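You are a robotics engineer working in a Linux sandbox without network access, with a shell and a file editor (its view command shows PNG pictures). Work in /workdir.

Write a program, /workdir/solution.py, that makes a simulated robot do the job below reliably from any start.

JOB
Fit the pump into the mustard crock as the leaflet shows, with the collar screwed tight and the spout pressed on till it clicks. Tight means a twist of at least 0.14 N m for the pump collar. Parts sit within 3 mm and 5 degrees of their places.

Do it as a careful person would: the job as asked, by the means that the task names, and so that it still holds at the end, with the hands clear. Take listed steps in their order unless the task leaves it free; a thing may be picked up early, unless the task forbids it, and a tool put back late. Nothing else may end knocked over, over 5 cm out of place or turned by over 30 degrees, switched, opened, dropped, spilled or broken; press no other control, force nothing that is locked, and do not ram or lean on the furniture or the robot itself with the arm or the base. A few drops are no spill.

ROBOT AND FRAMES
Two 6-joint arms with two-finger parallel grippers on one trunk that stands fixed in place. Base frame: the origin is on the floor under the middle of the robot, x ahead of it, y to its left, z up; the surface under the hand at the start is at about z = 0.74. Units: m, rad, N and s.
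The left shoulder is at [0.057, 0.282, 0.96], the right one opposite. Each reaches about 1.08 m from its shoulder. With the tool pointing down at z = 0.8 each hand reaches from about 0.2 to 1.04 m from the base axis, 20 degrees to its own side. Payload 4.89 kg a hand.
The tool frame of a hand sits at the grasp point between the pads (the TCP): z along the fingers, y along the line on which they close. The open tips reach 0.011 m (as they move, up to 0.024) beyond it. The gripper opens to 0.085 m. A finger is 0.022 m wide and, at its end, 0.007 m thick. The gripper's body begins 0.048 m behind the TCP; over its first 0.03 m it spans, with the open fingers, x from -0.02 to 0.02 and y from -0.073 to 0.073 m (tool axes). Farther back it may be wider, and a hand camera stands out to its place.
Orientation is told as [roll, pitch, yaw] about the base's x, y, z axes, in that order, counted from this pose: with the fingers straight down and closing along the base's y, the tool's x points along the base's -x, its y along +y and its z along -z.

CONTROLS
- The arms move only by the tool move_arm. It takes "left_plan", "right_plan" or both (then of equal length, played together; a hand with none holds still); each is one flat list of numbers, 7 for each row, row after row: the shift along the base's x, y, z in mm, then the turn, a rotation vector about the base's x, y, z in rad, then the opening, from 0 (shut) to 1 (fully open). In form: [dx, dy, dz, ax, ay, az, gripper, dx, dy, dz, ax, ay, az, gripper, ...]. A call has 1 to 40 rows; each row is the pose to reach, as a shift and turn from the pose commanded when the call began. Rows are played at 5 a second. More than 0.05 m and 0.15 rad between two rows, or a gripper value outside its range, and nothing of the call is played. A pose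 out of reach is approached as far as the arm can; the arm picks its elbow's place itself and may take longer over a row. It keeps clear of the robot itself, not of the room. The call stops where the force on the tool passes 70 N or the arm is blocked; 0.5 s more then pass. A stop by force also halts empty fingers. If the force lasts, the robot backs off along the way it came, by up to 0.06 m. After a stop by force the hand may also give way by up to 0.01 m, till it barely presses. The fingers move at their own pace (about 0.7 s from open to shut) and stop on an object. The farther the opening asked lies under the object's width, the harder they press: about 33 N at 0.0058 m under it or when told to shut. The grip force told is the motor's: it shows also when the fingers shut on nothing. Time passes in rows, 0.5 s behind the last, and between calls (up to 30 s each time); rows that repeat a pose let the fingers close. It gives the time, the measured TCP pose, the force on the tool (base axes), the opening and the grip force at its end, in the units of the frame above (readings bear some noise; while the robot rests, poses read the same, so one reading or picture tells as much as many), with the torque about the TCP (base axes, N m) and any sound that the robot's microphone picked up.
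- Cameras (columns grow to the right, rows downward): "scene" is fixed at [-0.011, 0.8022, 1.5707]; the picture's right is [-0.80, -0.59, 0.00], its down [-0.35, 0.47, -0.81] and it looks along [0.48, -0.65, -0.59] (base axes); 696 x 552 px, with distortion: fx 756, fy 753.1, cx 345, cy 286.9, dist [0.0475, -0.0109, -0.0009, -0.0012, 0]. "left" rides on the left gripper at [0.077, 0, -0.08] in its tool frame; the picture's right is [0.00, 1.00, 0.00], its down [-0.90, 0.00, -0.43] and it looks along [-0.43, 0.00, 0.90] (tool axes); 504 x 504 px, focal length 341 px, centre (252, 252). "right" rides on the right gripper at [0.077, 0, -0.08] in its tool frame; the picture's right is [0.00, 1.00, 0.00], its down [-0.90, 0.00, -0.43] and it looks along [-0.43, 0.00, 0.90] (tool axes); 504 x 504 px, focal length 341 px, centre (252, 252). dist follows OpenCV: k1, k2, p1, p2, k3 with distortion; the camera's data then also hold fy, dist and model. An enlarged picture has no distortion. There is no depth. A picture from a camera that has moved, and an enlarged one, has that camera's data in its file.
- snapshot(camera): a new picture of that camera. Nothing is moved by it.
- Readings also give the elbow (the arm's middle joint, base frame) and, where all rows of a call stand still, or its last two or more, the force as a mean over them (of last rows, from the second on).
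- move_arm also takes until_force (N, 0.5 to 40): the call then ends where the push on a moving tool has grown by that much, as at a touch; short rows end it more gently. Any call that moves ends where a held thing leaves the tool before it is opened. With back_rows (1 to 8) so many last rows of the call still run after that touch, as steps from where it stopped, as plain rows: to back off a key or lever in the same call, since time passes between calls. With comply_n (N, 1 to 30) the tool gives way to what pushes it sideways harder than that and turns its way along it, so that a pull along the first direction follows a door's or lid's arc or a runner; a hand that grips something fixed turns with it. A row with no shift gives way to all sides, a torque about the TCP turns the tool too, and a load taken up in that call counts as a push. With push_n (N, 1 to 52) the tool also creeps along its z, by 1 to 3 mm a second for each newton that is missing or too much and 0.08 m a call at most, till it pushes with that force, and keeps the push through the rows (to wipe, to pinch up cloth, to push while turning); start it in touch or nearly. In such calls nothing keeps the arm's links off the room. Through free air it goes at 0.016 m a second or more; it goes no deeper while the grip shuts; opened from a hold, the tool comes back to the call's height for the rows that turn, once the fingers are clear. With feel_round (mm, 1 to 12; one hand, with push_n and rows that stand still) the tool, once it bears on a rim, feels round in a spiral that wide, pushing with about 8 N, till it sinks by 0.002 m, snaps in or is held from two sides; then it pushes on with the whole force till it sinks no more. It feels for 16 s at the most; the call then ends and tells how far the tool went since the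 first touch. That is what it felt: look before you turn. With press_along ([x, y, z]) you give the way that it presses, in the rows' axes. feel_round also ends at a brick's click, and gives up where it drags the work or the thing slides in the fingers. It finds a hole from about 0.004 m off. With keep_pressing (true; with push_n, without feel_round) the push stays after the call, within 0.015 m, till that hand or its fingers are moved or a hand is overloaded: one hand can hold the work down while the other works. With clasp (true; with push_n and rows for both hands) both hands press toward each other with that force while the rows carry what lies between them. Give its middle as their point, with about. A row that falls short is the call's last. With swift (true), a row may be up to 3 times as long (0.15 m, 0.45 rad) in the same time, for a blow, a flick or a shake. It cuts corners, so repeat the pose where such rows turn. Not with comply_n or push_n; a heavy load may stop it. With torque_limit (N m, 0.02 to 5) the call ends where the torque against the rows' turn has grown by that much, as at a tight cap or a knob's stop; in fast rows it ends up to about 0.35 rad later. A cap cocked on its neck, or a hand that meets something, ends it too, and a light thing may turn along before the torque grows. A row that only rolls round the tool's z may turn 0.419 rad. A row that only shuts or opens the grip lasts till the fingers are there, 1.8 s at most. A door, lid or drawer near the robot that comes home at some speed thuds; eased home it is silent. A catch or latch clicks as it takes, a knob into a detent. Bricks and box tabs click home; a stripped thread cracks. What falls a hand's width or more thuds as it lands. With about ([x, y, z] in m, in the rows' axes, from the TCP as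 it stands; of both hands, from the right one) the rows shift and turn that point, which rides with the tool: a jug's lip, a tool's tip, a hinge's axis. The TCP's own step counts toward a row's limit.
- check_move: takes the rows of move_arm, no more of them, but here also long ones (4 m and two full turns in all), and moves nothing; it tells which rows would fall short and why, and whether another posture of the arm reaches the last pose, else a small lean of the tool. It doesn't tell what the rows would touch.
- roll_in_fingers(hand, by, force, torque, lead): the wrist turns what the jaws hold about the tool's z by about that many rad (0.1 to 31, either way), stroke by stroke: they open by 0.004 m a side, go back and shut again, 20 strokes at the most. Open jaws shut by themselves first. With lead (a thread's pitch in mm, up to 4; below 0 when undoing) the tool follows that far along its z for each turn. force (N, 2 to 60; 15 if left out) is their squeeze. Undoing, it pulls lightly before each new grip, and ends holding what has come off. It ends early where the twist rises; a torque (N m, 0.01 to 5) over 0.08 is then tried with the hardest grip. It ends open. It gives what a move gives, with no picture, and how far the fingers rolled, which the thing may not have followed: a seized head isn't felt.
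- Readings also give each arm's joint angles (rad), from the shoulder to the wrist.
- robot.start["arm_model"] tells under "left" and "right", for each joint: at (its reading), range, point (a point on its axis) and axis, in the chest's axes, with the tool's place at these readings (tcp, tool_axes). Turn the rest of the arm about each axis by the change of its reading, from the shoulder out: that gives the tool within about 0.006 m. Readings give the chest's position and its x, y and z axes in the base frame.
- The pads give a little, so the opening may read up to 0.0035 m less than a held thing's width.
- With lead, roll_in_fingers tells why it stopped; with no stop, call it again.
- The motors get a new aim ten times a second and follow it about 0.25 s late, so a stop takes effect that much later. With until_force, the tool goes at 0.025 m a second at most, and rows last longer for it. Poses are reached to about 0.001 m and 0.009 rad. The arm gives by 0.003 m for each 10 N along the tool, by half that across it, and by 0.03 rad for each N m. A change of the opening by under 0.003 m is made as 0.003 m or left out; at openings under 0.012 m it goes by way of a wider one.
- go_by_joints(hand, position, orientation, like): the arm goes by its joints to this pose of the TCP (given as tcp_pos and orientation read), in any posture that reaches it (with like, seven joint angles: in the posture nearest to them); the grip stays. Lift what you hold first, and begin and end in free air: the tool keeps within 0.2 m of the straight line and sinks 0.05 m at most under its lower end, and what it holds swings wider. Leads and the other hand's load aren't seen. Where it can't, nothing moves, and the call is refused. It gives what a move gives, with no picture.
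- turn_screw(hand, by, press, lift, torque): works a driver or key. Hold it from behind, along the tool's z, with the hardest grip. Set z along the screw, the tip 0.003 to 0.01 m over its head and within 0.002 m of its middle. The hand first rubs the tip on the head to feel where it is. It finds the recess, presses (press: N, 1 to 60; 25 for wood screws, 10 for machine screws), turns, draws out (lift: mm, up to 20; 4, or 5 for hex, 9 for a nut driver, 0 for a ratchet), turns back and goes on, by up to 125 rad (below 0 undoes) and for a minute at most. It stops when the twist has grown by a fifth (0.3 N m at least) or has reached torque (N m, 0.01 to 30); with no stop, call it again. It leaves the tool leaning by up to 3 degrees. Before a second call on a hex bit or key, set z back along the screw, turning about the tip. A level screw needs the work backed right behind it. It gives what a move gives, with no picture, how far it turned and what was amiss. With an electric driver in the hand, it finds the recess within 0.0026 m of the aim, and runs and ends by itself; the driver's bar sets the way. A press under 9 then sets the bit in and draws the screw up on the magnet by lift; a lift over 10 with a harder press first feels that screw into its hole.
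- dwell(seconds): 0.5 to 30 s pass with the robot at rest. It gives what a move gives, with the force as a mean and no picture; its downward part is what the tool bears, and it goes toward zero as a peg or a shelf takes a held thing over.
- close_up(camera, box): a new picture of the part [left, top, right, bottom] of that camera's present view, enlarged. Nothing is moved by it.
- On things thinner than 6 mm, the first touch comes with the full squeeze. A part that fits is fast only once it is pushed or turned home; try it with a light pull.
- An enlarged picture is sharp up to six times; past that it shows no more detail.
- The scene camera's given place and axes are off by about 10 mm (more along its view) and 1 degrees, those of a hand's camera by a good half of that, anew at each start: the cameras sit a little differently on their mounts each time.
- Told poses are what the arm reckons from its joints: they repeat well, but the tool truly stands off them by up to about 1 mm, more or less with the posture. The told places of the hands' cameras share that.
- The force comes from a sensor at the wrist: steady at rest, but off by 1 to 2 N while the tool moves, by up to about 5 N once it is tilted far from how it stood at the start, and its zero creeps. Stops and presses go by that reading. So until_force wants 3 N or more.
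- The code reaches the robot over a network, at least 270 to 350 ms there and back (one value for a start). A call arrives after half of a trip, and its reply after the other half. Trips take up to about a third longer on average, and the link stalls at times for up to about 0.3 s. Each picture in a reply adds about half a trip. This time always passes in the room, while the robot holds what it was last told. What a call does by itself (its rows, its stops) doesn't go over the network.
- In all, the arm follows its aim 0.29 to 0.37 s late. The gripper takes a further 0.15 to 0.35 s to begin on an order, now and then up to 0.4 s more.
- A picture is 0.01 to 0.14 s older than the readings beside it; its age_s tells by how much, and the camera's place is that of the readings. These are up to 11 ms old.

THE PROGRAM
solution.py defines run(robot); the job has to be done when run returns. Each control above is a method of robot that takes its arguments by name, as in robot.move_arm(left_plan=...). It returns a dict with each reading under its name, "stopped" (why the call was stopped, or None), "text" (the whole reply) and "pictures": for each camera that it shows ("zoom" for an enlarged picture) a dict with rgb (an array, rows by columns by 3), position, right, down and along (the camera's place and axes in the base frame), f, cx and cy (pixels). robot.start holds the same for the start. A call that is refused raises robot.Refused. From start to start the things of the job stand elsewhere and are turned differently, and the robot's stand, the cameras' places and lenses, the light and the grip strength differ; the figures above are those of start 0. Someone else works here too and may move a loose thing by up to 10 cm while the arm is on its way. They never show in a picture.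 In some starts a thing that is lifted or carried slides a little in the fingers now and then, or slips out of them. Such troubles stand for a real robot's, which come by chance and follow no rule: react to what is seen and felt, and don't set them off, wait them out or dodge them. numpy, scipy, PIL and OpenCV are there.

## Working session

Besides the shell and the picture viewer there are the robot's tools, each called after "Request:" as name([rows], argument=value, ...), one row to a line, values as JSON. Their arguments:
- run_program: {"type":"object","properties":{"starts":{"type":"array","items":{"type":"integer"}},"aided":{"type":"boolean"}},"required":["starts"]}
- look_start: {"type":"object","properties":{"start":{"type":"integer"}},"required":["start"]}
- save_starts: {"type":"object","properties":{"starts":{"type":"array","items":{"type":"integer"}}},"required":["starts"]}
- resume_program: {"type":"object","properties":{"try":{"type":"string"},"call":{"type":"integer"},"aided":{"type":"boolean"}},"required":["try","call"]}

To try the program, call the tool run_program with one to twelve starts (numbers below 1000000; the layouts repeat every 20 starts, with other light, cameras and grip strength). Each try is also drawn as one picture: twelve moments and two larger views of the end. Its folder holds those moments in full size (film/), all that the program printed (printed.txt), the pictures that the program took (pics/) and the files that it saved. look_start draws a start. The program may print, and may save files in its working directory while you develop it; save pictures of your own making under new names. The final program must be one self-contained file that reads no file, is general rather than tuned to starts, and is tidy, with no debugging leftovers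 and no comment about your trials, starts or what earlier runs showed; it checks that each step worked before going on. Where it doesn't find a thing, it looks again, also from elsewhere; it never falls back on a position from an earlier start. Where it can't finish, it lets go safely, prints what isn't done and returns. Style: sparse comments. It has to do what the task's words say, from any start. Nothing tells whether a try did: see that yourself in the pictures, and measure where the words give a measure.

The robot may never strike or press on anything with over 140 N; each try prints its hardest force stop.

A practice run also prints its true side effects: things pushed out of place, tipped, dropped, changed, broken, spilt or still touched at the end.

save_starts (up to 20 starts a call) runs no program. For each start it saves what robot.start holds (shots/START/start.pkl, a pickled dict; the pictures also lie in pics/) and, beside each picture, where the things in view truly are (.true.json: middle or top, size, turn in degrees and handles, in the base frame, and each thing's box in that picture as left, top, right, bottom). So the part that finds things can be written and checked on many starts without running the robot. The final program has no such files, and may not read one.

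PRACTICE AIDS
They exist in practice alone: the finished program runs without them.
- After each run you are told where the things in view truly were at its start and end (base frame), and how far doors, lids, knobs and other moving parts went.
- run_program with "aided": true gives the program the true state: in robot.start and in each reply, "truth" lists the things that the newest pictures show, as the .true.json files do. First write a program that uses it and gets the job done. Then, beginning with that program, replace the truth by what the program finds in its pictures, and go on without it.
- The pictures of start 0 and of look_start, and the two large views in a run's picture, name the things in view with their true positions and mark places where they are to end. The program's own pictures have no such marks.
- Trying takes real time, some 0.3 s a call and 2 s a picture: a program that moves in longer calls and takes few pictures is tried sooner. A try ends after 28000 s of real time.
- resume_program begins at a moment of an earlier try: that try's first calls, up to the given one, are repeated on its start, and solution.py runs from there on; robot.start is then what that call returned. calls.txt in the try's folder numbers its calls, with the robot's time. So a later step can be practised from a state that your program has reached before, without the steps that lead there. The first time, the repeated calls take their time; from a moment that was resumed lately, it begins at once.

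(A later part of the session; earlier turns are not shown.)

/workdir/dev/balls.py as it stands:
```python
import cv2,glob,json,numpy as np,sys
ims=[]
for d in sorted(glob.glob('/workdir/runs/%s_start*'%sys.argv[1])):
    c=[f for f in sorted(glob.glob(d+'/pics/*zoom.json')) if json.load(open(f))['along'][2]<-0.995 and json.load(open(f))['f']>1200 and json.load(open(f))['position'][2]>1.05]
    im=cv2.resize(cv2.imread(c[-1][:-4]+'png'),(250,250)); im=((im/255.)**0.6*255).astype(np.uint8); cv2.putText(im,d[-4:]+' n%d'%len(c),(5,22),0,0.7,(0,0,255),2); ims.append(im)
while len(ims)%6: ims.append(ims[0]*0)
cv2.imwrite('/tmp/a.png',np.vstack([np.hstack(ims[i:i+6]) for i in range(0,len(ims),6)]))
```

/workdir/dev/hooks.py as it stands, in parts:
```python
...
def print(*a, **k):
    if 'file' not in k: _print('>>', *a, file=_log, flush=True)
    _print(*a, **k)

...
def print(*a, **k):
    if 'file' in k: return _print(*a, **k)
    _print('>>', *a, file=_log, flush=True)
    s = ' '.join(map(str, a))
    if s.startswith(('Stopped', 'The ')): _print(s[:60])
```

View /tmp/a.png

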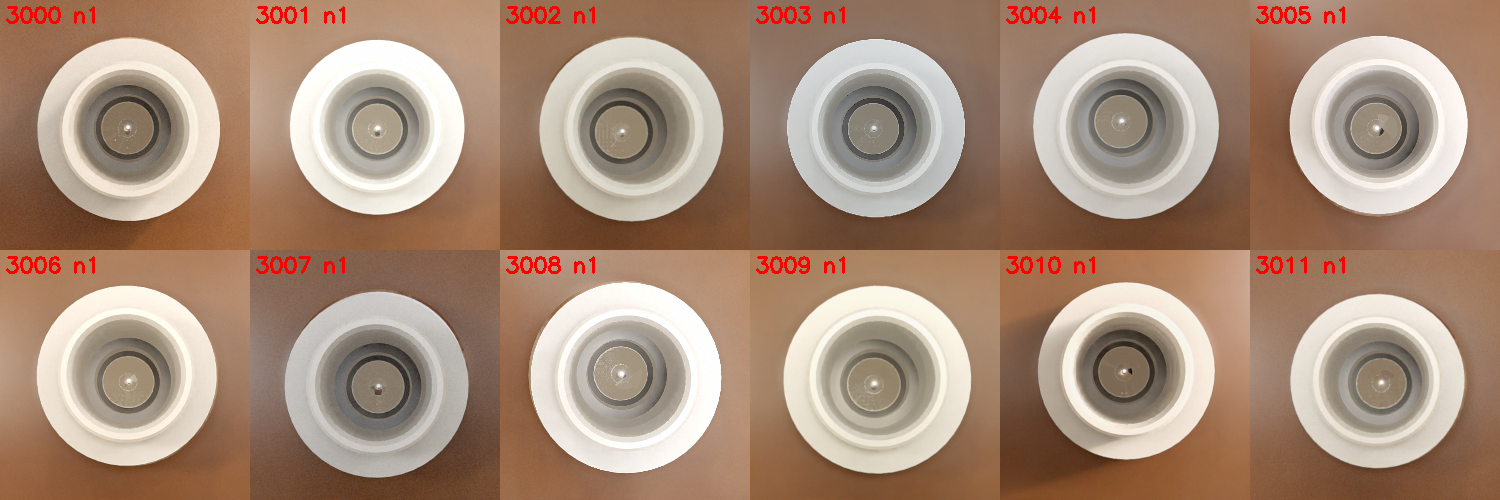

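View /workdir/runs/041_start3001/film.png

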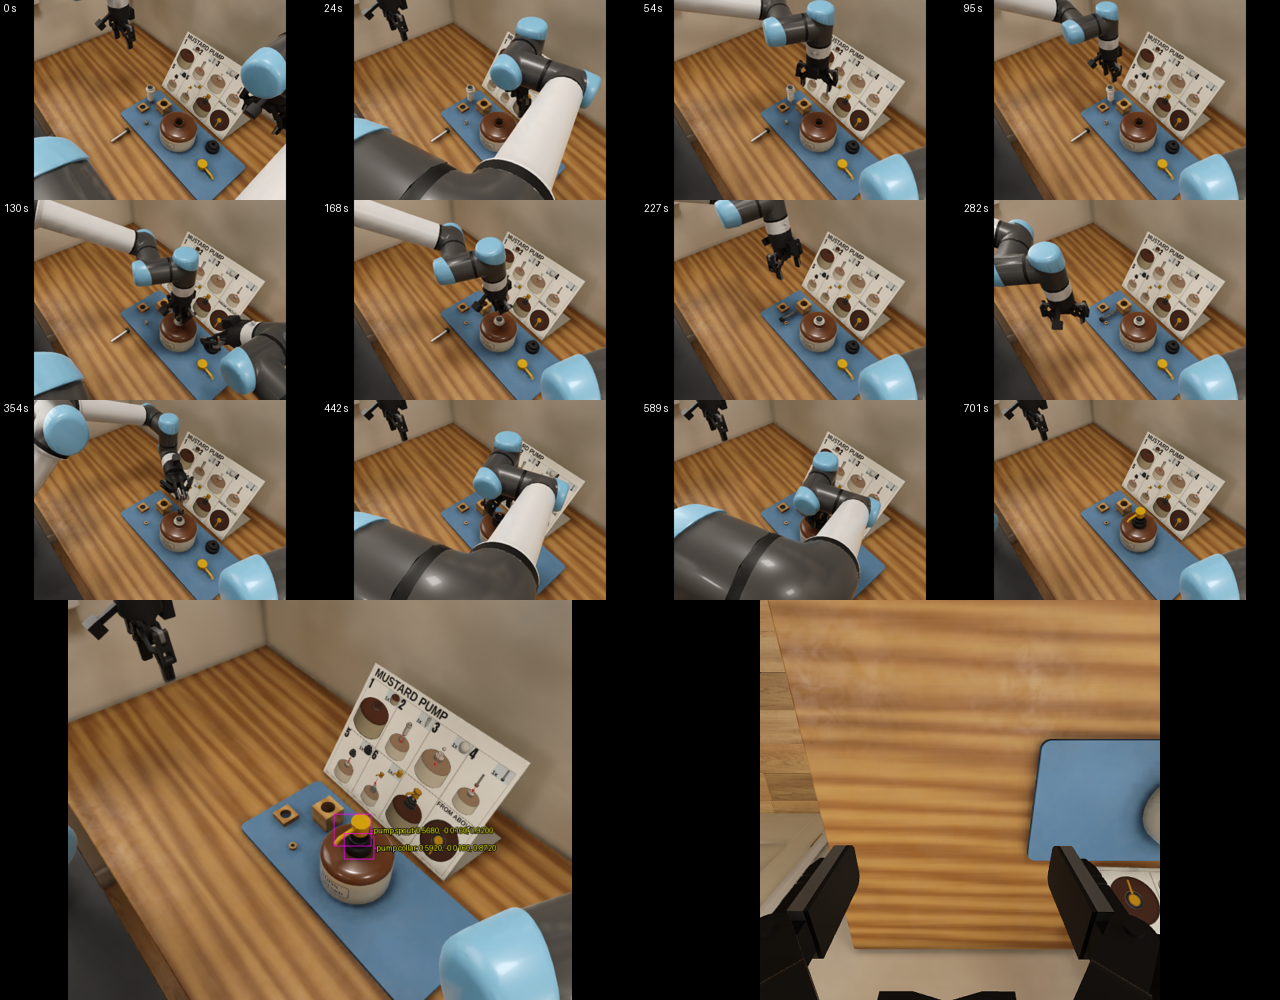

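Request:
run_program(starts=[3012,3013,3014,3015,3016,3017,3018,3019,47101,58205,69309,70411], aided=false)

```text
start 3012: the program ran to its end; ended at 528 s after 260 calls; force stops 0; side effects: none; picture: runs/042_start3012/film.png
truly, at the start (base frame, m): pump barrel middle [0.609, 0.268, 0.793], turned 118.0 degrees; valve ball middle [0.532, 0.125, 0.767], turned -90.0 degrees; pump plunger middle [0.486, 0.154, 0.798], turned -95.0 degrees; pump collar middle [0.633, -0.218, 0.769], turned 104.0 degrees; pump spout middle [0.476, -0.168, 0.767], turned -94.0 degrees; mustard crock middle [0.592, -0.015, 0.809], turned -90.0 degrees; blue prep board middle [0.592, -0.015, 0.771], turned -90.0 degrees
truly, at the end (base frame, m): pump barrel middle [0.593, -0.015, 0.828], turned 118.0 degrees; valve ball middle [0.593, -0.015, 0.81], turned -116.0 degrees; pump plunger middle [0.593, -0.015, 0.873], turned -97.0 degrees; pump collar middle [0.592, -0.015, 0.872], turned 112.0 degrees; pump spout middle [0.569, -0.015, 0.92], turned -90.0 degrees
The pump is fitted.

start 3013: the program ran to its end; ended at 551 s after 260 calls; force stops 0; side effects: none; picture: runs/042_start3013/film.png
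truly, at the start (base frame, m): pump barrel middle [0.617, 0.177, 0.805], turned -46.0 degrees; valve ball middle [0.532, 0.125, 0.767], turned -90.0 degrees; pump plunger middle [0.542, 0.251, 0.798], turned 167.0 degrees; pump collar middle [0.624, -0.184, 0.769], turned -22.0 degrees; pump spout middle [0.492, -0.175, 0.767], turned -146.0 degrees; mustard crock middle [0.592, -0.015, 0.809], turned -90.0 degrees; blue prep board middle [0.592, -0.015, 0.771], turned -90.0 degrees; mustard pump leaflet middle [0.849, 0.107, 0.873], turned -85.0 degrees
truly, at the end (base frame, m): pump barrel middle [0.592, -0.015, 0.828], turned -53.0 degrees; valve ball middle [0.592, -0.015, 0.81], turned -82.0 degrees; pump plunger middle [0.592, -0.015, 0.873], turned 168.0 degrees; pump collar middle [0.592, -0.015, 0.872], turned -30.0 degrees; pump spout middle [0.569, -0.015, 0.92], turned -90.0 degrees
The pump is fitted.

start 3014: the program ran to its end; ended at 552 s after 261 calls; force stops 0; side effects: none; picture: runs/042_start3014/film.png
truly, at the start (base frame, m): pump barrel middle [0.684, 0.22, 0.793], turned -37.0 degrees; valve ball middle [0.582, 0.075, 0.767], turned -90.0 degrees; pump plunger middle [0.526, -0.157, 0.798], turned 31.0 degrees; pump collar middle [0.689, -0.313, 0.769], turned 180.0 degrees; pump spout middle [0.589, -0.301, 0.767], turned 102.0 degrees; mustard crock middle [0.642, -0.065, 0.809], turned -90.0 degrees; blue prep board middle [0.642, -0.065, 0.771], turned -90.0 degrees
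truly, at the end (base frame, m): pump barrel middle [0.641, -0.065, 0.828], turned -36.0 degrees; valve ball middle [0.641, -0.065, 0.81], turned -83.0 degrees; pump plunger middle [0.642, -0.065, 0.873], turned 31.0 degrees; pump collar middle [0.642, -0.065, 0.872], turned -172.0 degrees; pump spout middle [0.618, -0.065, 0.92], turned -90.0 degrees
The pump is fitted.

start 3015: the program ran to its end; ended at 547 s after 259 calls; force stops 0; side effects: none; picture: runs/042_start3015/film.png
truly, at the start (base frame, m): pump barrel middle [0.75, 0.176, 0.805], turned 93.0 degrees; valve ball middle [0.582, 0.175, 0.767], turned -90.0 degrees; pump plunger middle [0.587, 0.26, 0.798], turned -172.0 degrees; pump collar middle [0.71, -0.14, 0.769], turned -54.0 degrees; pump spout middle [0.605, -0.247, 0.767], turned 12.0 degrees; mustard crock middle [0.642, 0.035, 0.809], turned -90.0 degrees; blue prep board middle [0.642, 0.035, 0.771], turned -90.0 degrees
truly, at the end (base frame, m): pump barrel middle [0.643, 0.034, 0.828], turned 90.0 degrees; valve ball middle [0.643, 0.034, 0.81], turned -94.0 degrees; pump plunger middle [0.643, 0.034, 0.873], turned -173.0 degrees; pump collar middle [0.642, 0.034, 0.872], turned -47.0 degrees; pump spout middle [0.619, 0.034, 0.92], turned -90.0 degrees
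The pump is fitted.

start 3016: the program ran to its end; ended at 556 s after 260 calls; force stops 0; side effects: none; picture: runs/042_start3016/film.png
truly, at the start (base frame, m): pump barrel middle [0.698, 0.132, 0.805], turned -53.0 degrees; valve ball middle [0.532, 0.125, 0.767], turned -90.0 degrees; pump plunger middle [0.413, -0.009, 0.749], turned -99.0 degrees; pump collar middle [0.686, -0.136, 0.769], turned 74.0 degrees; pump spout middle [0.458, -0.259, 0.756], turned 1.0 degrees; mustard pump leaflet middle [0.852, 0.086, 0.873], turned -90.0 degrees; mustard crock middle [0.592, -0.015, 0.809], turned -90.0 degrees; blue prep board middle [0.592, -0.015, 0.771], turned -90.0 degrees
truly, at the end (base frame, m): pump barrel middle [0.592, -0.016, 0.828], turned -52.0 degrees; valve ball middle [0.592, -0.016, 0.81], turned -93.0 degrees; pump plunger middle [0.592, -0.017, 0.873], turned 24.0 degrees; pump collar middle [0.592, -0.016, 0.872], turned 81.0 degrees; pump spout middle [0.569, -0.017, 0.92], turned -90.0 degrees
The pump is fitted.

start 3017: the program ran to its end; ended at 645 s after 320 calls; force stops 0; side effects: none; picture: runs/042_start3017/film.png
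truly, at the start (base frame, m): pump barrel middle [0.626, 0.157, 0.805], turned -122.0 degrees; valve ball middle [0.532, 0.075, 0.767], turned -90.0 degrees; pump plunger middle [0.479, 0.049, 0.798], turned 166.0 degrees; pump collar middle [0.579, -0.253, 0.769], turned -26.0 degrees; pump spout middle [0.437, -0.058, 0.752], turned -110.0 degrees; mustard crock middle [0.592, -0.065, 0.809], turned -90.0 degrees; blue prep board middle [0.592, -0.065, 0.771], turned -90.0 degrees; mustard pump leaflet middle [0.864, -0.063, 0.873], turned -87.0 degrees
truly, at the end (base frame, m): pump barrel middle [0.591, -0.065, 0.828], turned -121.0 degrees; valve ball middle [0.591, -0.065, 0.81], turned 162.0 degrees; pump plunger middle [0.591, -0.065, 0.873], turned 167.0 degrees; pump collar middle [0.592, -0.065, 0.872], turned -24.0 degrees; pump spout middle [0.568, -0.065, 0.92], turned -90.0 degrees
ball: it slipped out of the fingers
The pump is fitted.

start 3018: the program ran to its end; ended at 551 s after 259 calls; force stops 0; side effects: none; picture: runs/042_start3018/film.png
truly, at the start (base frame, m): pump barrel middle [0.707, 0.273, 0.805], turned -132.0 degrees; valve ball middle [0.582, 0.175, 0.767], turned -90.0 degrees; pump plunger middle [0.618, 0.169, 0.798], turned -102.0 degrees; pump collar middle [0.653, -0.223, 0.769], turned -123.0 degrees; pump spout middle [0.557, -0.204, 0.767], turned 177.0 degrees; mustard crock middle [0.642, 0.035, 0.809], turned -90.0 degrees; blue prep board middle [0.642, 0.035, 0.771], turned -90.0 degrees
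truly, at the end (base frame, m): pump barrel middle [0.642, 0.035, 0.828], turned -132.0 degrees; valve ball middle [0.642, 0.035, 0.81], turned -171.0 degrees; pump plunger middle [0.643, 0.035, 0.873], turned -103.0 degrees; pump collar middle [0.642, 0.035, 0.872], turned -115.0 degrees; pump spout middle [0.619, 0.035, 0.92], turned -90.0 degrees
The pump is fitted.

start 3019: the program ran to its end; ended at 550 s after 262 calls; force stops 0; side effects: none; picture: runs/042_start3019/film.png
truly, at the start (base frame, m): pump barrel middle [0.679, 0.232, 0.805], turned 6.0 degrees; valve ball middle [0.532, 0.125, 0.767], turned -90.0 degrees; pump plunger middle [0.586, 0.167, 0.798], turned 76.0 degrees; pump collar middle [0.654, -0.223, 0.769], turned 93.0 degrees; pump spout middle [0.549, -0.167, 0.767], turned 38.0 degrees; mustard crock middle [0.592, -0.015, 0.809], turned -90.0 degrees
truly, at the end (base frame, m): pump barrel middle [0.592, -0.015, 0.828], turned 6.0 degrees; valve ball middle [0.592, -0.015, 0.81], turned -91.0 degrees; pump plunger middle [0.592, -0.015, 0.873], turned 76.0 degrees; pump collar middle [0.592, -0.015, 0.872], turned 90.0 degrees; pump spout middle [0.569, -0.015, 0.92], turned -90.0 degrees
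The pump is fitted.

start 47101: the program ran to its end; ended at 645 s after 315 calls; force stops 0; side effects: none; picture: runs/042_start47101/film.png
truly, at the start (base frame, m): pump barrel middle [0.625, 0.212, 0.805], turned -106.0 degrees; valve ball middle [0.532, 0.125, 0.767], turned -90.0 degrees; pump plunger middle [0.407, 0.148, 0.749], turned 70.0 degrees; pump collar middle [0.667, -0.145, 0.769], turned 16.0 degrees; pump spout middle [0.571, -0.198, 0.767], turned -7.0 degrees; mustard crock middle [0.592, -0.015, 0.809], turned -90.0 degrees; blue prep board middle [0.592, -0.015, 0.771], turned -90.0 degrees; mustard pump leaflet middle [0.834, 0.063, 0.873], turned -92.0 degrees
truly, at the end (base frame, m): pump plunger middle [0.592, -0.015, 0.873], turned -132.0 degrees; pump collar middle [0.593, -0.016, 0.872], turned 37.0 degrees; pump spout middle [0.569, -0.015, 0.92], turned -90.0 degrees
spout: it is not where it was
The pump is fitted.

start 58205: the program ran to its end; ended at 753 s after 376 calls; force stops 0; side effects: none; picture: runs/042_start58205/film.png
truly, at the start (base frame, m): pump barrel middle [0.646, 0.226, 0.793], turned 161.0 degrees; valve ball middle [0.582, 0.075, 0.767], turned -90.0 degrees; pump plunger middle [0.46, -0.087, 0.749], turned -93.0 degrees; pump collar middle [0.698, -0.194, 0.769], turned -109.0 degrees; pump spout middle [0.561, -0.201, 0.767], turned -179.0 degrees; mustard crock middle [0.642, -0.065, 0.809], turned -90.0 degrees; blue prep board middle [0.642, -0.065, 0.771], turned -90.0 degrees; mustard pump leaflet middle [0.893, -0.107, 0.873], turned -86.0 degrees
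truly, at the end (base frame, m): pump barrel middle [0.642, -0.066, 0.828], turned 150.0 degrees; valve ball middle [0.642, -0.066, 0.81], turned -61.0 degrees; pump plunger middle [0.642, -0.066, 0.873], turned -139.0 degrees; pump collar middle [0.642, -0.066, 0.872], turned -74.0 degrees; pump spout middle [0.619, -0.066, 0.92], turned -90.0 degrees
barrel: it slipped out of the fingers
barrel: it slipped out of the fingers
The pump is fitted.

start 69309: the program ran to its end; ended at 660 s after 319 calls; force stops 0; side effects: none; picture: runs/042_start69309/film.png
truly, at the start (base frame, m): pump barrel middle [0.675, 0.277, 0.805], turned -81.0 degrees; valve ball middle [0.532, 0.175, 0.767], turned -90.0 degrees; pump plunger middle [0.478, -0.041, 0.798], turned -87.0 degrees; pump collar middle [0.688, -0.164, 0.769], turned 144.0 degrees; pump spout middle [0.445, -0.177, 0.752], turned -70.0 degrees; mustard crock middle [0.592, 0.035, 0.809], turned -90.0 degrees; blue prep board middle [0.592, 0.035, 0.771], turned -90.0 degrees; mustard pump leaflet middle [0.861, 0.019, 0.873], turned -90.0 degrees
truly, at the end (base frame, m): pump barrel middle [0.592, 0.036, 0.828], turned -92.0 degrees; valve ball middle [0.592, 0.036, 0.81], turned -116.0 degrees; pump plunger middle [0.592, 0.035, 0.873], turned -82.0 degrees; pump collar middle [0.592, 0.035, 0.872], turned 158.0 degrees; pump spout middle [0.569, 0.035, 0.92], turned -90.0 degrees
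barrel: it slipped out of the fingers
The pump is fitted.

start 70411: the program ran to its end; ended at 677 s after 320 calls; force stops 0; side effects: none; picture: runs/042_start70411/film.png
truly, at the start (base frame, m): pump barrel middle [0.646, 0.193, 0.805], turned -131.0 degrees; valve ball middle [0.532, 0.075, 0.767], turned -90.0 degrees; pump plunger middle [0.513, 0.153, 0.798], turned -96.0 degrees; pump collar middle [0.684, -0.267, 0.769], turned 84.0 degrees; pump spout middle [0.43, -0.001, 0.752], turned -96.0 degrees; mustard crock middle [0.592, -0.065, 0.809], turned -90.0 degrees; blue prep board middle [0.592, -0.065, 0.771], turned -90.0 degrees
truly, at the end (base frame, m): pump plunger middle [0.592, -0.065, 0.873], turned -100.0 degrees; pump collar middle [0.592, -0.065, 0.872], turned 94.0 degrees; pump spout middle [0.568, -0.065, 0.92], turned -90.0 degrees
plunger: it slipped out of the fingers
The pump is fitted.
```

```bash
cd /workdir; python3 dev/balls.py 042; cmp solution.py dev/good4.py && echo same
```

```text
same
```

View /tmp/a.png

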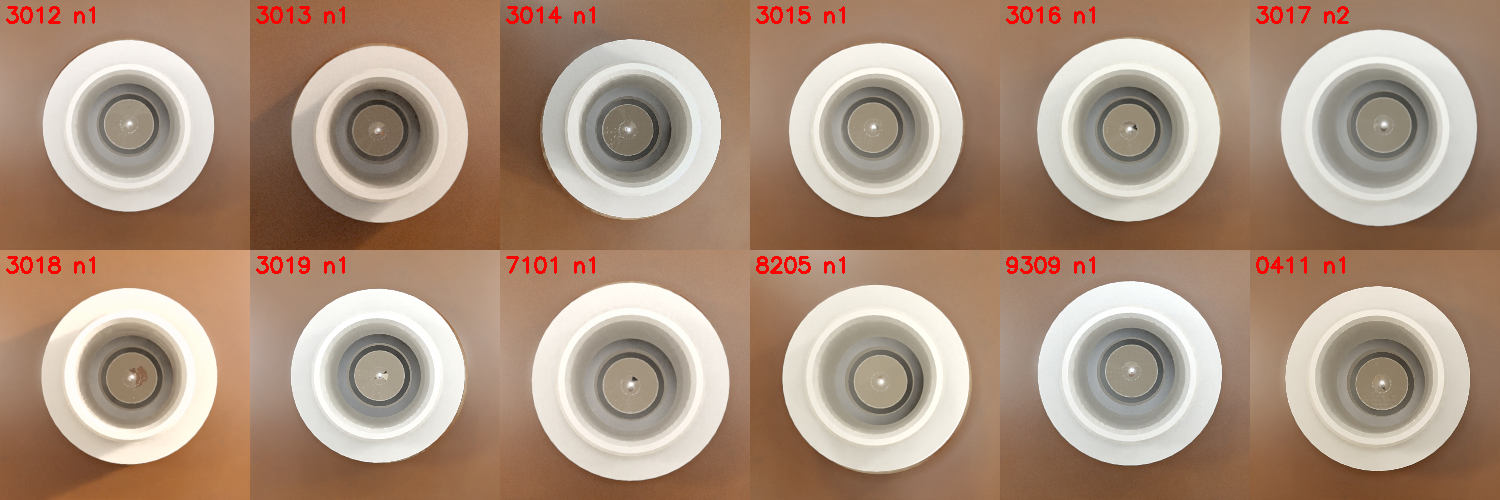

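Request:
run_program(starts=[81322,92443,103564,214686,325707,436828,547950,659072,760193,871214,982336,193457], aided=false)

```text
start 81322: the program ran to its end; ended at 537 s after 259 calls; force stops 0; side effects: none; picture: runs/043_start81322/film.png
truly, at the start (base frame, m): pump barrel middle [0.623, 0.262, 0.793], turned 62.0 degrees; valve ball middle [0.532, 0.125, 0.767], turned -90.0 degrees; pump plunger middle [0.483, 0.165, 0.798], turned -34.0 degrees; pump collar middle [0.643, -0.266, 0.769], turned -114.0 degrees; pump spout middle [0.539, -0.207, 0.767], turned 163.0 degrees; mustard crock middle [0.592, -0.015, 0.809], turned -90.0 degrees; blue prep board middle [0.592, -0.015, 0.771], turned -90.0 degrees; mustard pump leaflet middle [0.84, 0.032, 0.873], turned -86.0 degrees
truly, at the end (base frame, m): pump barrel middle [0.592, -0.015, 0.828], turned 60.0 degrees; valve ball middle [0.592, -0.015, 0.81], turned -21.0 degrees; pump plunger middle [0.592, -0.015, 0.873], turned -33.0 degrees; pump collar middle [0.592, -0.015, 0.872], turned -108.0 degrees; pump spout middle [0.569, -0.015, 0.92], turned -90.0 degrees
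The pump is fitted.

start 92443: the program ran to its end; ended at 622 s after 311 calls; force stops 0; side effects: none; picture: runs/043_start92443/film.png
truly, at the start (base frame, m): pump barrel middle [0.691, 0.03, 0.805], turned 41.0 degrees; valve ball middle [0.532, 0.025, 0.767], turned -90.0 degrees; pump plunger middle [0.539, 0.138, 0.798], turned -131.0 degrees; pump collar middle [0.631, -0.326, 0.769], turned 65.0 degrees; pump spout middle [0.485, -0.263, 0.767], turned -113.0 degrees; mustard crock middle [0.592, -0.115, 0.809], turned -90.0 degrees; blue prep board middle [0.592, -0.115, 0.771], turned -90.0 degrees; mustard pump leaflet middle [0.833, -0.061, 0.873], turned -90.0 degrees
truly, at the end (base frame, m): pump barrel middle [0.593, -0.115, 0.828], turned 39.0 degrees; pump plunger middle [0.593, -0.115, 0.873], turned -130.0 degrees; pump collar middle [0.592, -0.115, 0.872], turned 110.0 degrees; pump spout middle [0.569, -0.115, 0.92], turned -90.0 degrees
collar: it is not where it was
The pump is fitted.

start 103564: the program ran to its end; ended at 525 s after 259 calls; force stops 0; side effects: none; picture: runs/043_start103564/film.png
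truly, at the start (base frame, m): pump barrel middle [0.642, 0.207, 0.805], turned -89.0 degrees; valve ball middle [0.582, 0.175, 0.767], turned -90.0 degrees; pump plunger middle [0.536, 0.155, 0.798], turned 54.0 degrees; pump collar middle [0.702, -0.21, 0.769], turned -171.0 degrees; pump spout middle [0.522, -0.182, 0.767], turned -3.0 degrees; mustard crock middle [0.642, 0.035, 0.809], turned -90.0 degrees; blue prep board middle [0.642, 0.035, 0.771], turned -90.0 degrees
truly, at the end (base frame, m): pump barrel middle [0.642, 0.034, 0.828], turned -89.0 degrees; valve ball middle [0.642, 0.034, 0.81], turned 131.0 degrees; pump plunger middle [0.642, 0.034, 0.873], turned 54.0 degrees; pump collar middle [0.642, 0.035, 0.872], turned -165.0 degrees; pump spout middle [0.618, 0.034, 0.92], turned -90.0 degrees
The pump is fitted.

start 214686: the program ran to its end; ended at 553 s after 259 calls; force stops 0; side effects: none; picture: runs/043_start214686/film.png
truly, at the start (base frame, m): pump barrel middle [0.588, 0.365, 0.793], turned -71.0 degrees; valve ball middle [0.532, 0.225, 0.767], turned -90.0 degrees; pump plunger middle [0.518, 0.307, 0.798], turned 73.0 degrees; pump collar middle [0.623, -0.097, 0.769], turned -159.0 degrees; pump spout middle [0.532, -0.117, 0.767], turned 160.0 degrees; mustard crock middle [0.592, 0.085, 0.809], turned -90.0 degrees; blue prep board middle [0.592, 0.085, 0.771], turned -90.0 degrees; mustard pump leaflet middle [0.849, 0.13, 0.873], turned -94.0 degrees
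truly, at the end (base frame, m): pump barrel middle [0.592, 0.085, 0.828], turned -72.0 degrees; valve ball middle [0.592, 0.085, 0.81], turned -15.0 degrees; pump plunger middle [0.592, 0.085, 0.873], turned 73.0 degrees; pump collar middle [0.592, 0.085, 0.872], turned -142.0 degrees; pump spout middle [0.569, 0.085, 0.92], turned -90.0 degrees
The pump is fitted.

start 325707: the program ran to its end; ended at 568 s after 261 calls; force stops 0; side effects: none; picture: runs/043_start325707/film.png
truly, at the start (base frame, m): pump barrel middle [0.682, 0.208, 0.805], turned -180.0 degrees; valve ball middle [0.532, 0.125, 0.767], turned -90.0 degrees; pump plunger middle [0.407, 0.046, 0.749], turned 70.0 degrees; pump collar middle [0.628, -0.174, 0.769], turned 175.0 degrees; pump spout middle [0.495, -0.222, 0.767], turned -119.0 degrees; mustard crock middle [0.592, -0.015, 0.809], turned -90.0 degrees; blue prep board middle [0.592, -0.015, 0.771], turned -90.0 degrees; mustard pump leaflet middle [0.858, -0.024, 0.873], turned -89.0 degrees
truly, at the end (base frame, m): pump barrel middle [0.592, -0.016, 0.828], turned 179.0 degrees; valve ball middle [0.592, -0.016, 0.81], turned -116.0 degrees; pump plunger middle [0.591, -0.015, 0.873], turned -133.0 degrees; pump collar middle [0.592, -0.015, 0.872], turned 172.0 degrees; pump spout middle [0.568, -0.015, 0.92], turned -90.0 degrees
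The pump is fitted.

start 436828: the program ran to its end; ended at 593 s after 272 calls; force stops 0; side effects: none; picture: runs/043_start436828/film.png
truly, at the start (base frame, m): pump barrel middle [0.739, 0.124, 0.805], turned 95.0 degrees; valve ball middle [0.582, 0.075, 0.767], turned -90.0 degrees; pump plunger middle [0.629, 0.067, 0.798], turned 86.0 degrees; pump collar middle [0.748, -0.203, 0.769], turned -85.0 degrees; pump spout middle [0.597, -0.195, 0.767], turned 53.0 degrees; mustard crock middle [0.642, -0.065, 0.809], turned -90.0 degrees; blue prep board middle [0.642, -0.065, 0.771], turned -90.0 degrees
truly, at the end (base frame, m): pump barrel middle [0.643, -0.065, 0.828], turned 89.0 degrees; pump plunger middle [0.643, -0.065, 0.873], turned 85.0 degrees; pump collar middle [0.642, -0.065, 0.872], turned -83.0 degrees; pump spout middle [0.619, -0.065, 0.92], turned -90.0 degrees
ball: it slipped out of the fingers
The pump is fitted.

start 547950: the program ran to its end; ended at 742 s after 369 calls; force stops 0; side effects: none; picture: runs/043_start547950/film.png
truly, at the start (base frame, m): pump barrel middle [0.67, 0.278, 0.805], turned -176.0 degrees; valve ball middle [0.582, 0.175, 0.767], turned -90.0 degrees; pump plunger middle [0.53, 0.209, 0.798], turned -1.0 degrees; pump collar middle [0.738, -0.16, 0.769], turned -13.0 degrees; pump spout middle [0.586, -0.154, 0.767], turned -151.0 degrees; mustard crock middle [0.642, 0.035, 0.809], turned -90.0 degrees; blue prep board middle [0.642, 0.035, 0.771], turned -90.0 degrees
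truly, at the end (base frame, m): pump plunger middle [0.641, 0.035, 0.873], turned -10.0 degrees; pump collar middle [0.642, 0.035, 0.872], turned 3.0 degrees; pump spout middle [0.618, 0.035, 0.92], turned -90.0 degrees
ball: it slipped out of the fingers
plunger: it slipped out of the fingers
The pump is fitted.

start 659072: the program ran to its end; ended at 535 s after 260 calls; force stops 0; side effects: none; picture: runs/043_start659072/film.png
truly, at the start (base frame, m): pump barrel middle [0.609, 0.268, 0.793], turned 118.0 degrees; valve ball middle [0.532, 0.125, 0.767], turned -90.0 degrees; pump plunger middle [0.486, 0.154, 0.798], turned -95.0 degrees; pump collar middle [0.633, -0.218, 0.769], turned 104.0 degrees; pump spout middle [0.476, -0.168, 0.767], turned -94.0 degrees; mustard crock middle [0.592, -0.015, 0.809], turned -90.0 degrees; blue prep board middle [0.592, -0.015, 0.771], turned -90.0 degrees
truly, at the end (base frame, m): pump barrel middle [0.592, -0.016, 0.828], turned 120.0 degrees; valve ball middle [0.592, -0.016, 0.81], turned -91.0 degrees; pump plunger middle [0.592, -0.016, 0.873], turned -95.0 degrees; pump collar middle [0.592, -0.016, 0.872], turned 111.0 degrees; pump spout middle [0.568, -0.016, 0.92], turned -90.0 degrees
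The pump is fitted.

start 760193: the program ran to its end; ended at 561 s after 260 calls; force stops 0; side effects: none; picture: runs/043_start760193/film.png
truly, at the start (base frame, m): pump barrel middle [0.617, 0.177, 0.805], turned -46.0 degrees; valve ball middle [0.532, 0.125, 0.767], turned -90.0 degrees; pump plunger middle [0.542, 0.251, 0.798], turned 167.0 degrees; pump collar middle [0.624, -0.184, 0.769], turned -22.0 degrees; pump spout middle [0.492, -0.175, 0.767], turned -146.0 degrees; mustard crock middle [0.592, -0.015, 0.809], turned -90.0 degrees; blue prep board middle [0.592, -0.015, 0.771], turned -90.0 degrees
truly, at the end (base frame, m): pump barrel middle [0.592, -0.015, 0.828], turned -45.0 degrees; valve ball middle [0.592, -0.015, 0.81], turned -13.0 degrees; pump plunger middle [0.592, -0.016, 0.873], turned 166.0 degrees; pump collar middle [0.592, -0.015, 0.872], turned -15.0 degrees; pump spout middle [0.569, -0.016, 0.92], turned -90.0 degrees
The pump is fitted.

start 871214: the program ran to its end; ended at 632 s after 309 calls; force stops 0; side effects: none; picture: runs/043_start871214/film.png
truly, at the start (base frame, m): pump barrel middle [0.684, 0.22, 0.793], turned -38.0 degrees; valve ball middle [0.582, 0.075, 0.767], turned -90.0 degrees; pump plunger middle [0.526, -0.157, 0.798], turned 31.0 degrees; pump collar middle [0.689, -0.313, 0.769], turned 180.0 degrees; pump spout middle [0.589, -0.301, 0.767], turned 102.0 degrees; mustard crock middle [0.642, -0.065, 0.809], turned -90.0 degrees; blue prep board middle [0.642, -0.065, 0.771], turned -90.0 degrees
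truly, at the end (base frame, m): pump barrel middle [0.642, -0.065, 0.828], turned -35.0 degrees; pump plunger middle [0.642, -0.065, 0.873], turned 31.0 degrees; pump collar middle [0.642, -0.065, 0.872], turned -171.0 degrees; pump spout middle [0.619, -0.064, 0.92], turned -90.0 degrees
collar: it is not where it was
The pump is fitted.

start 982336: the program ran to its end; ended at 531 s after 260 calls; force stops 0; side effects: none; picture: runs/043_start982336/film.png
truly, at the start (base frame, m): pump barrel middle [0.698, 0.132, 0.805], turned -53.0 degrees; valve ball middle [0.532, 0.125, 0.767], turned -90.0 degrees; pump plunger middle [0.413, -0.009, 0.749], turned -99.0 degrees; pump collar middle [0.686, -0.136, 0.769], turned 74.0 degrees; pump spout middle [0.458, -0.259, 0.756], turned 1.0 degrees; mustard pump leaflet middle [0.852, 0.085, 0.873], turned -90.0 degrees; mustard crock middle [0.592, -0.015, 0.809], turned -90.0 degrees; blue prep board middle [0.592, -0.015, 0.771], turned -90.0 degrees
truly, at the end (base frame, m): pump barrel middle [0.591, -0.015, 0.828], turned -60.0 degrees; valve ball middle [0.591, -0.015, 0.81], turned -36.0 degrees; pump plunger middle [0.591, -0.015, 0.873], turned 26.0 degrees; pump collar middle [0.592, -0.015, 0.872], turned 81.0 degrees; pump spout middle [0.568, -0.015, 0.92], turned -90.0 degrees
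The pump is fitted.

start 193457: the program ran to its end; ended at 539 s after 261 calls; force stops 0; side effects: none; picture: runs/043_start193457/film.png
truly, at the start (base frame, m): pump barrel middle [0.626, 0.157, 0.805], turned -122.0 degrees; valve ball middle [0.532, 0.075, 0.767], turned -90.0 degrees; pump plunger middle [0.479, 0.049, 0.798], turned 166.0 degrees; pump collar middle [0.579, -0.253, 0.769], turned -26.0 degrees; pump spout middle [0.437, -0.058, 0.752], turned -110.0 degrees; mustard crock middle [0.592, -0.065, 0.809], turned -90.0 degrees; blue prep board middle [0.592, -0.065, 0.771], turned -90.0 degrees; mustard pump leaflet middle [0.864, -0.063, 0.873], turned -87.0 degrees
truly, at the end (base frame, m): pump barrel middle [0.591, -0.065, 0.828], turned -122.0 degrees; valve ball middle [0.591, -0.065, 0.81], turned 108.0 degrees; pump plunger middle [0.591, -0.066, 0.873], turned 167.0 degrees; pump collar middle [0.592, -0.066, 0.872], turned -17.0 degrees; pump spout middle [0.568, -0.066, 0.92], turned -90.0 degrees
The pump is fitted.
```

```bash
cd /workdir; python3 dev/balls.py 043
```

```text
(no output)
```

View /tmp/a.png

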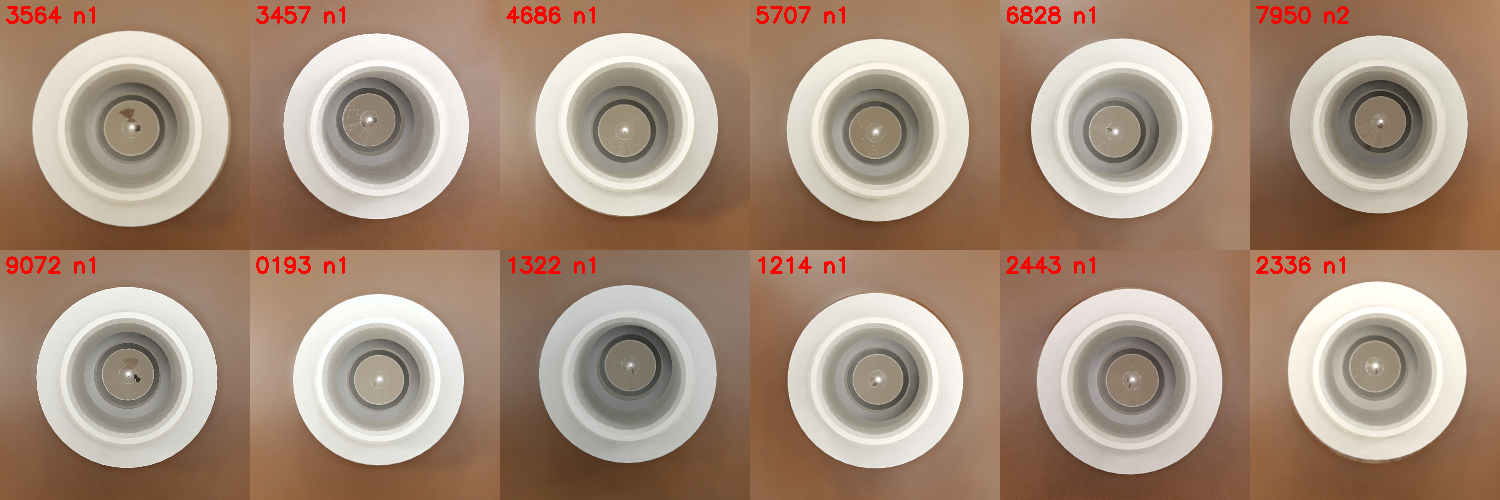

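View /workdir/runs/043_start436828/film.png

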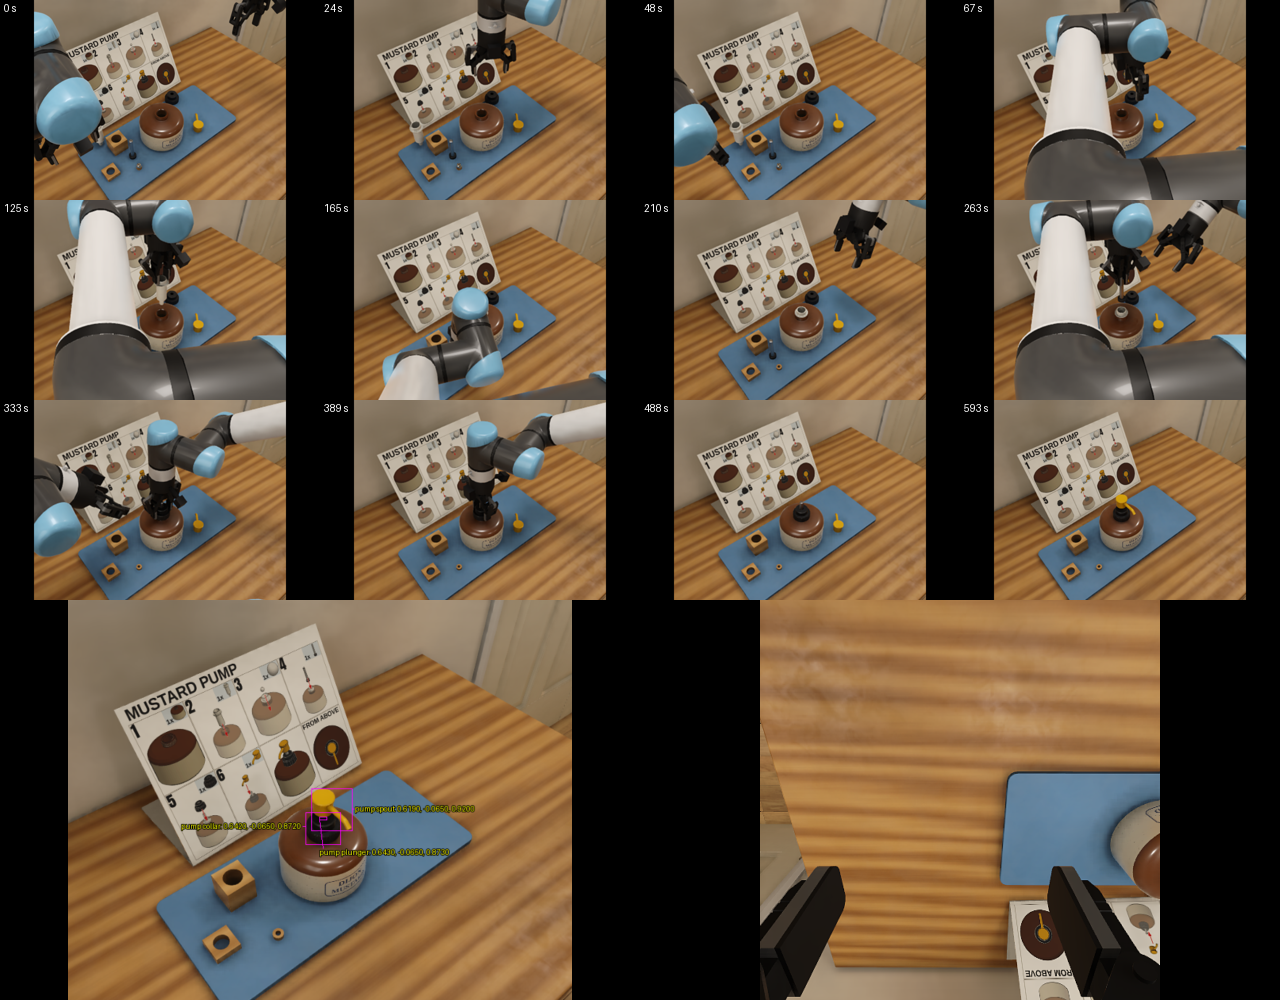

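```bash
cd /workdir; cmp solution.py runs/043_start193457/solution.py && echo "tested file = final file"; python3 - <<'E'
import ast,re,collections
s=open('solution.py').read(); t=ast.parse(s)
names=collections.Counter(re.findall(r'[A-Za-z_]\w*',s))
defs=[n.name for n in ast.walk(t) if isinstance(n,(ast.FunctionDef,ast.ClassDef))]+[x.id for n in t.body if isinstance(n,ast.Assign) for x in ast.walk(n.targets[0]) if isinstance(x,ast.Name)]
print('unused:',[d for d in defs if names[d]<2])
print('longest line',max(map(len,s.splitlines())))
E
grep -nE "open\(|pickle|truth|imwrite|imread|print\(|sleep" solution.py; grep -nE "^\s*#" solution.py | grep -v -- "-----"; cat runs/04[123]_start*/printed.txt | sort | uniq -c
```

```text
tested file = final file
unused: []
longest line 120
1368:                print(f'{part.name}: {trouble}')
1379:            print(f'The hands are not clear: {trouble}')
1771:        print(f'Stopped: {trouble}. Not done: ' + ', '.join(step[0] for step in steps))
1773:        print('The pump is fitted.')
313:# The board's origin is the middle of its top, with x toward the leaflet behind it.
321:# The leaflet's origin is the middle of its foot. Till it is measured, all the room behind the board is kept for it.
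328:# Each part's origin is the middle of its foot; the spout's nozzle points along its x.
462:# Brightness and two colour differences; colour counts more, as shadows and wood grain have little.
535:                # An outline may look a little swollen all round; that says nothing about its distance.
637:            # Only its top looks like steel; the rest mirrors what it lies on.
693:    # The leaflet's print and the robot's own body show the parts' colours too.
802:        # Few pictures agree on a likeness more easily than many.
1506:                    # A seated guide's height is known better than it is seen.
1531:        # Till the jaws have proved it, this may be a false sighting.
1674:            # The hand has given way to the guide, so straight down from here is a better line.
1730:            # The jaws open between strokes, so each stroke's twist counts from nothing.
     36 The pump is fitted.
      3 ball: it slipped out of the fingers
      3 barrel: it slipped out of the fingers
      3 collar: it is not where it was
      3 plunger: it slipped out of the fingers
      3 spout: it is not where it was
```

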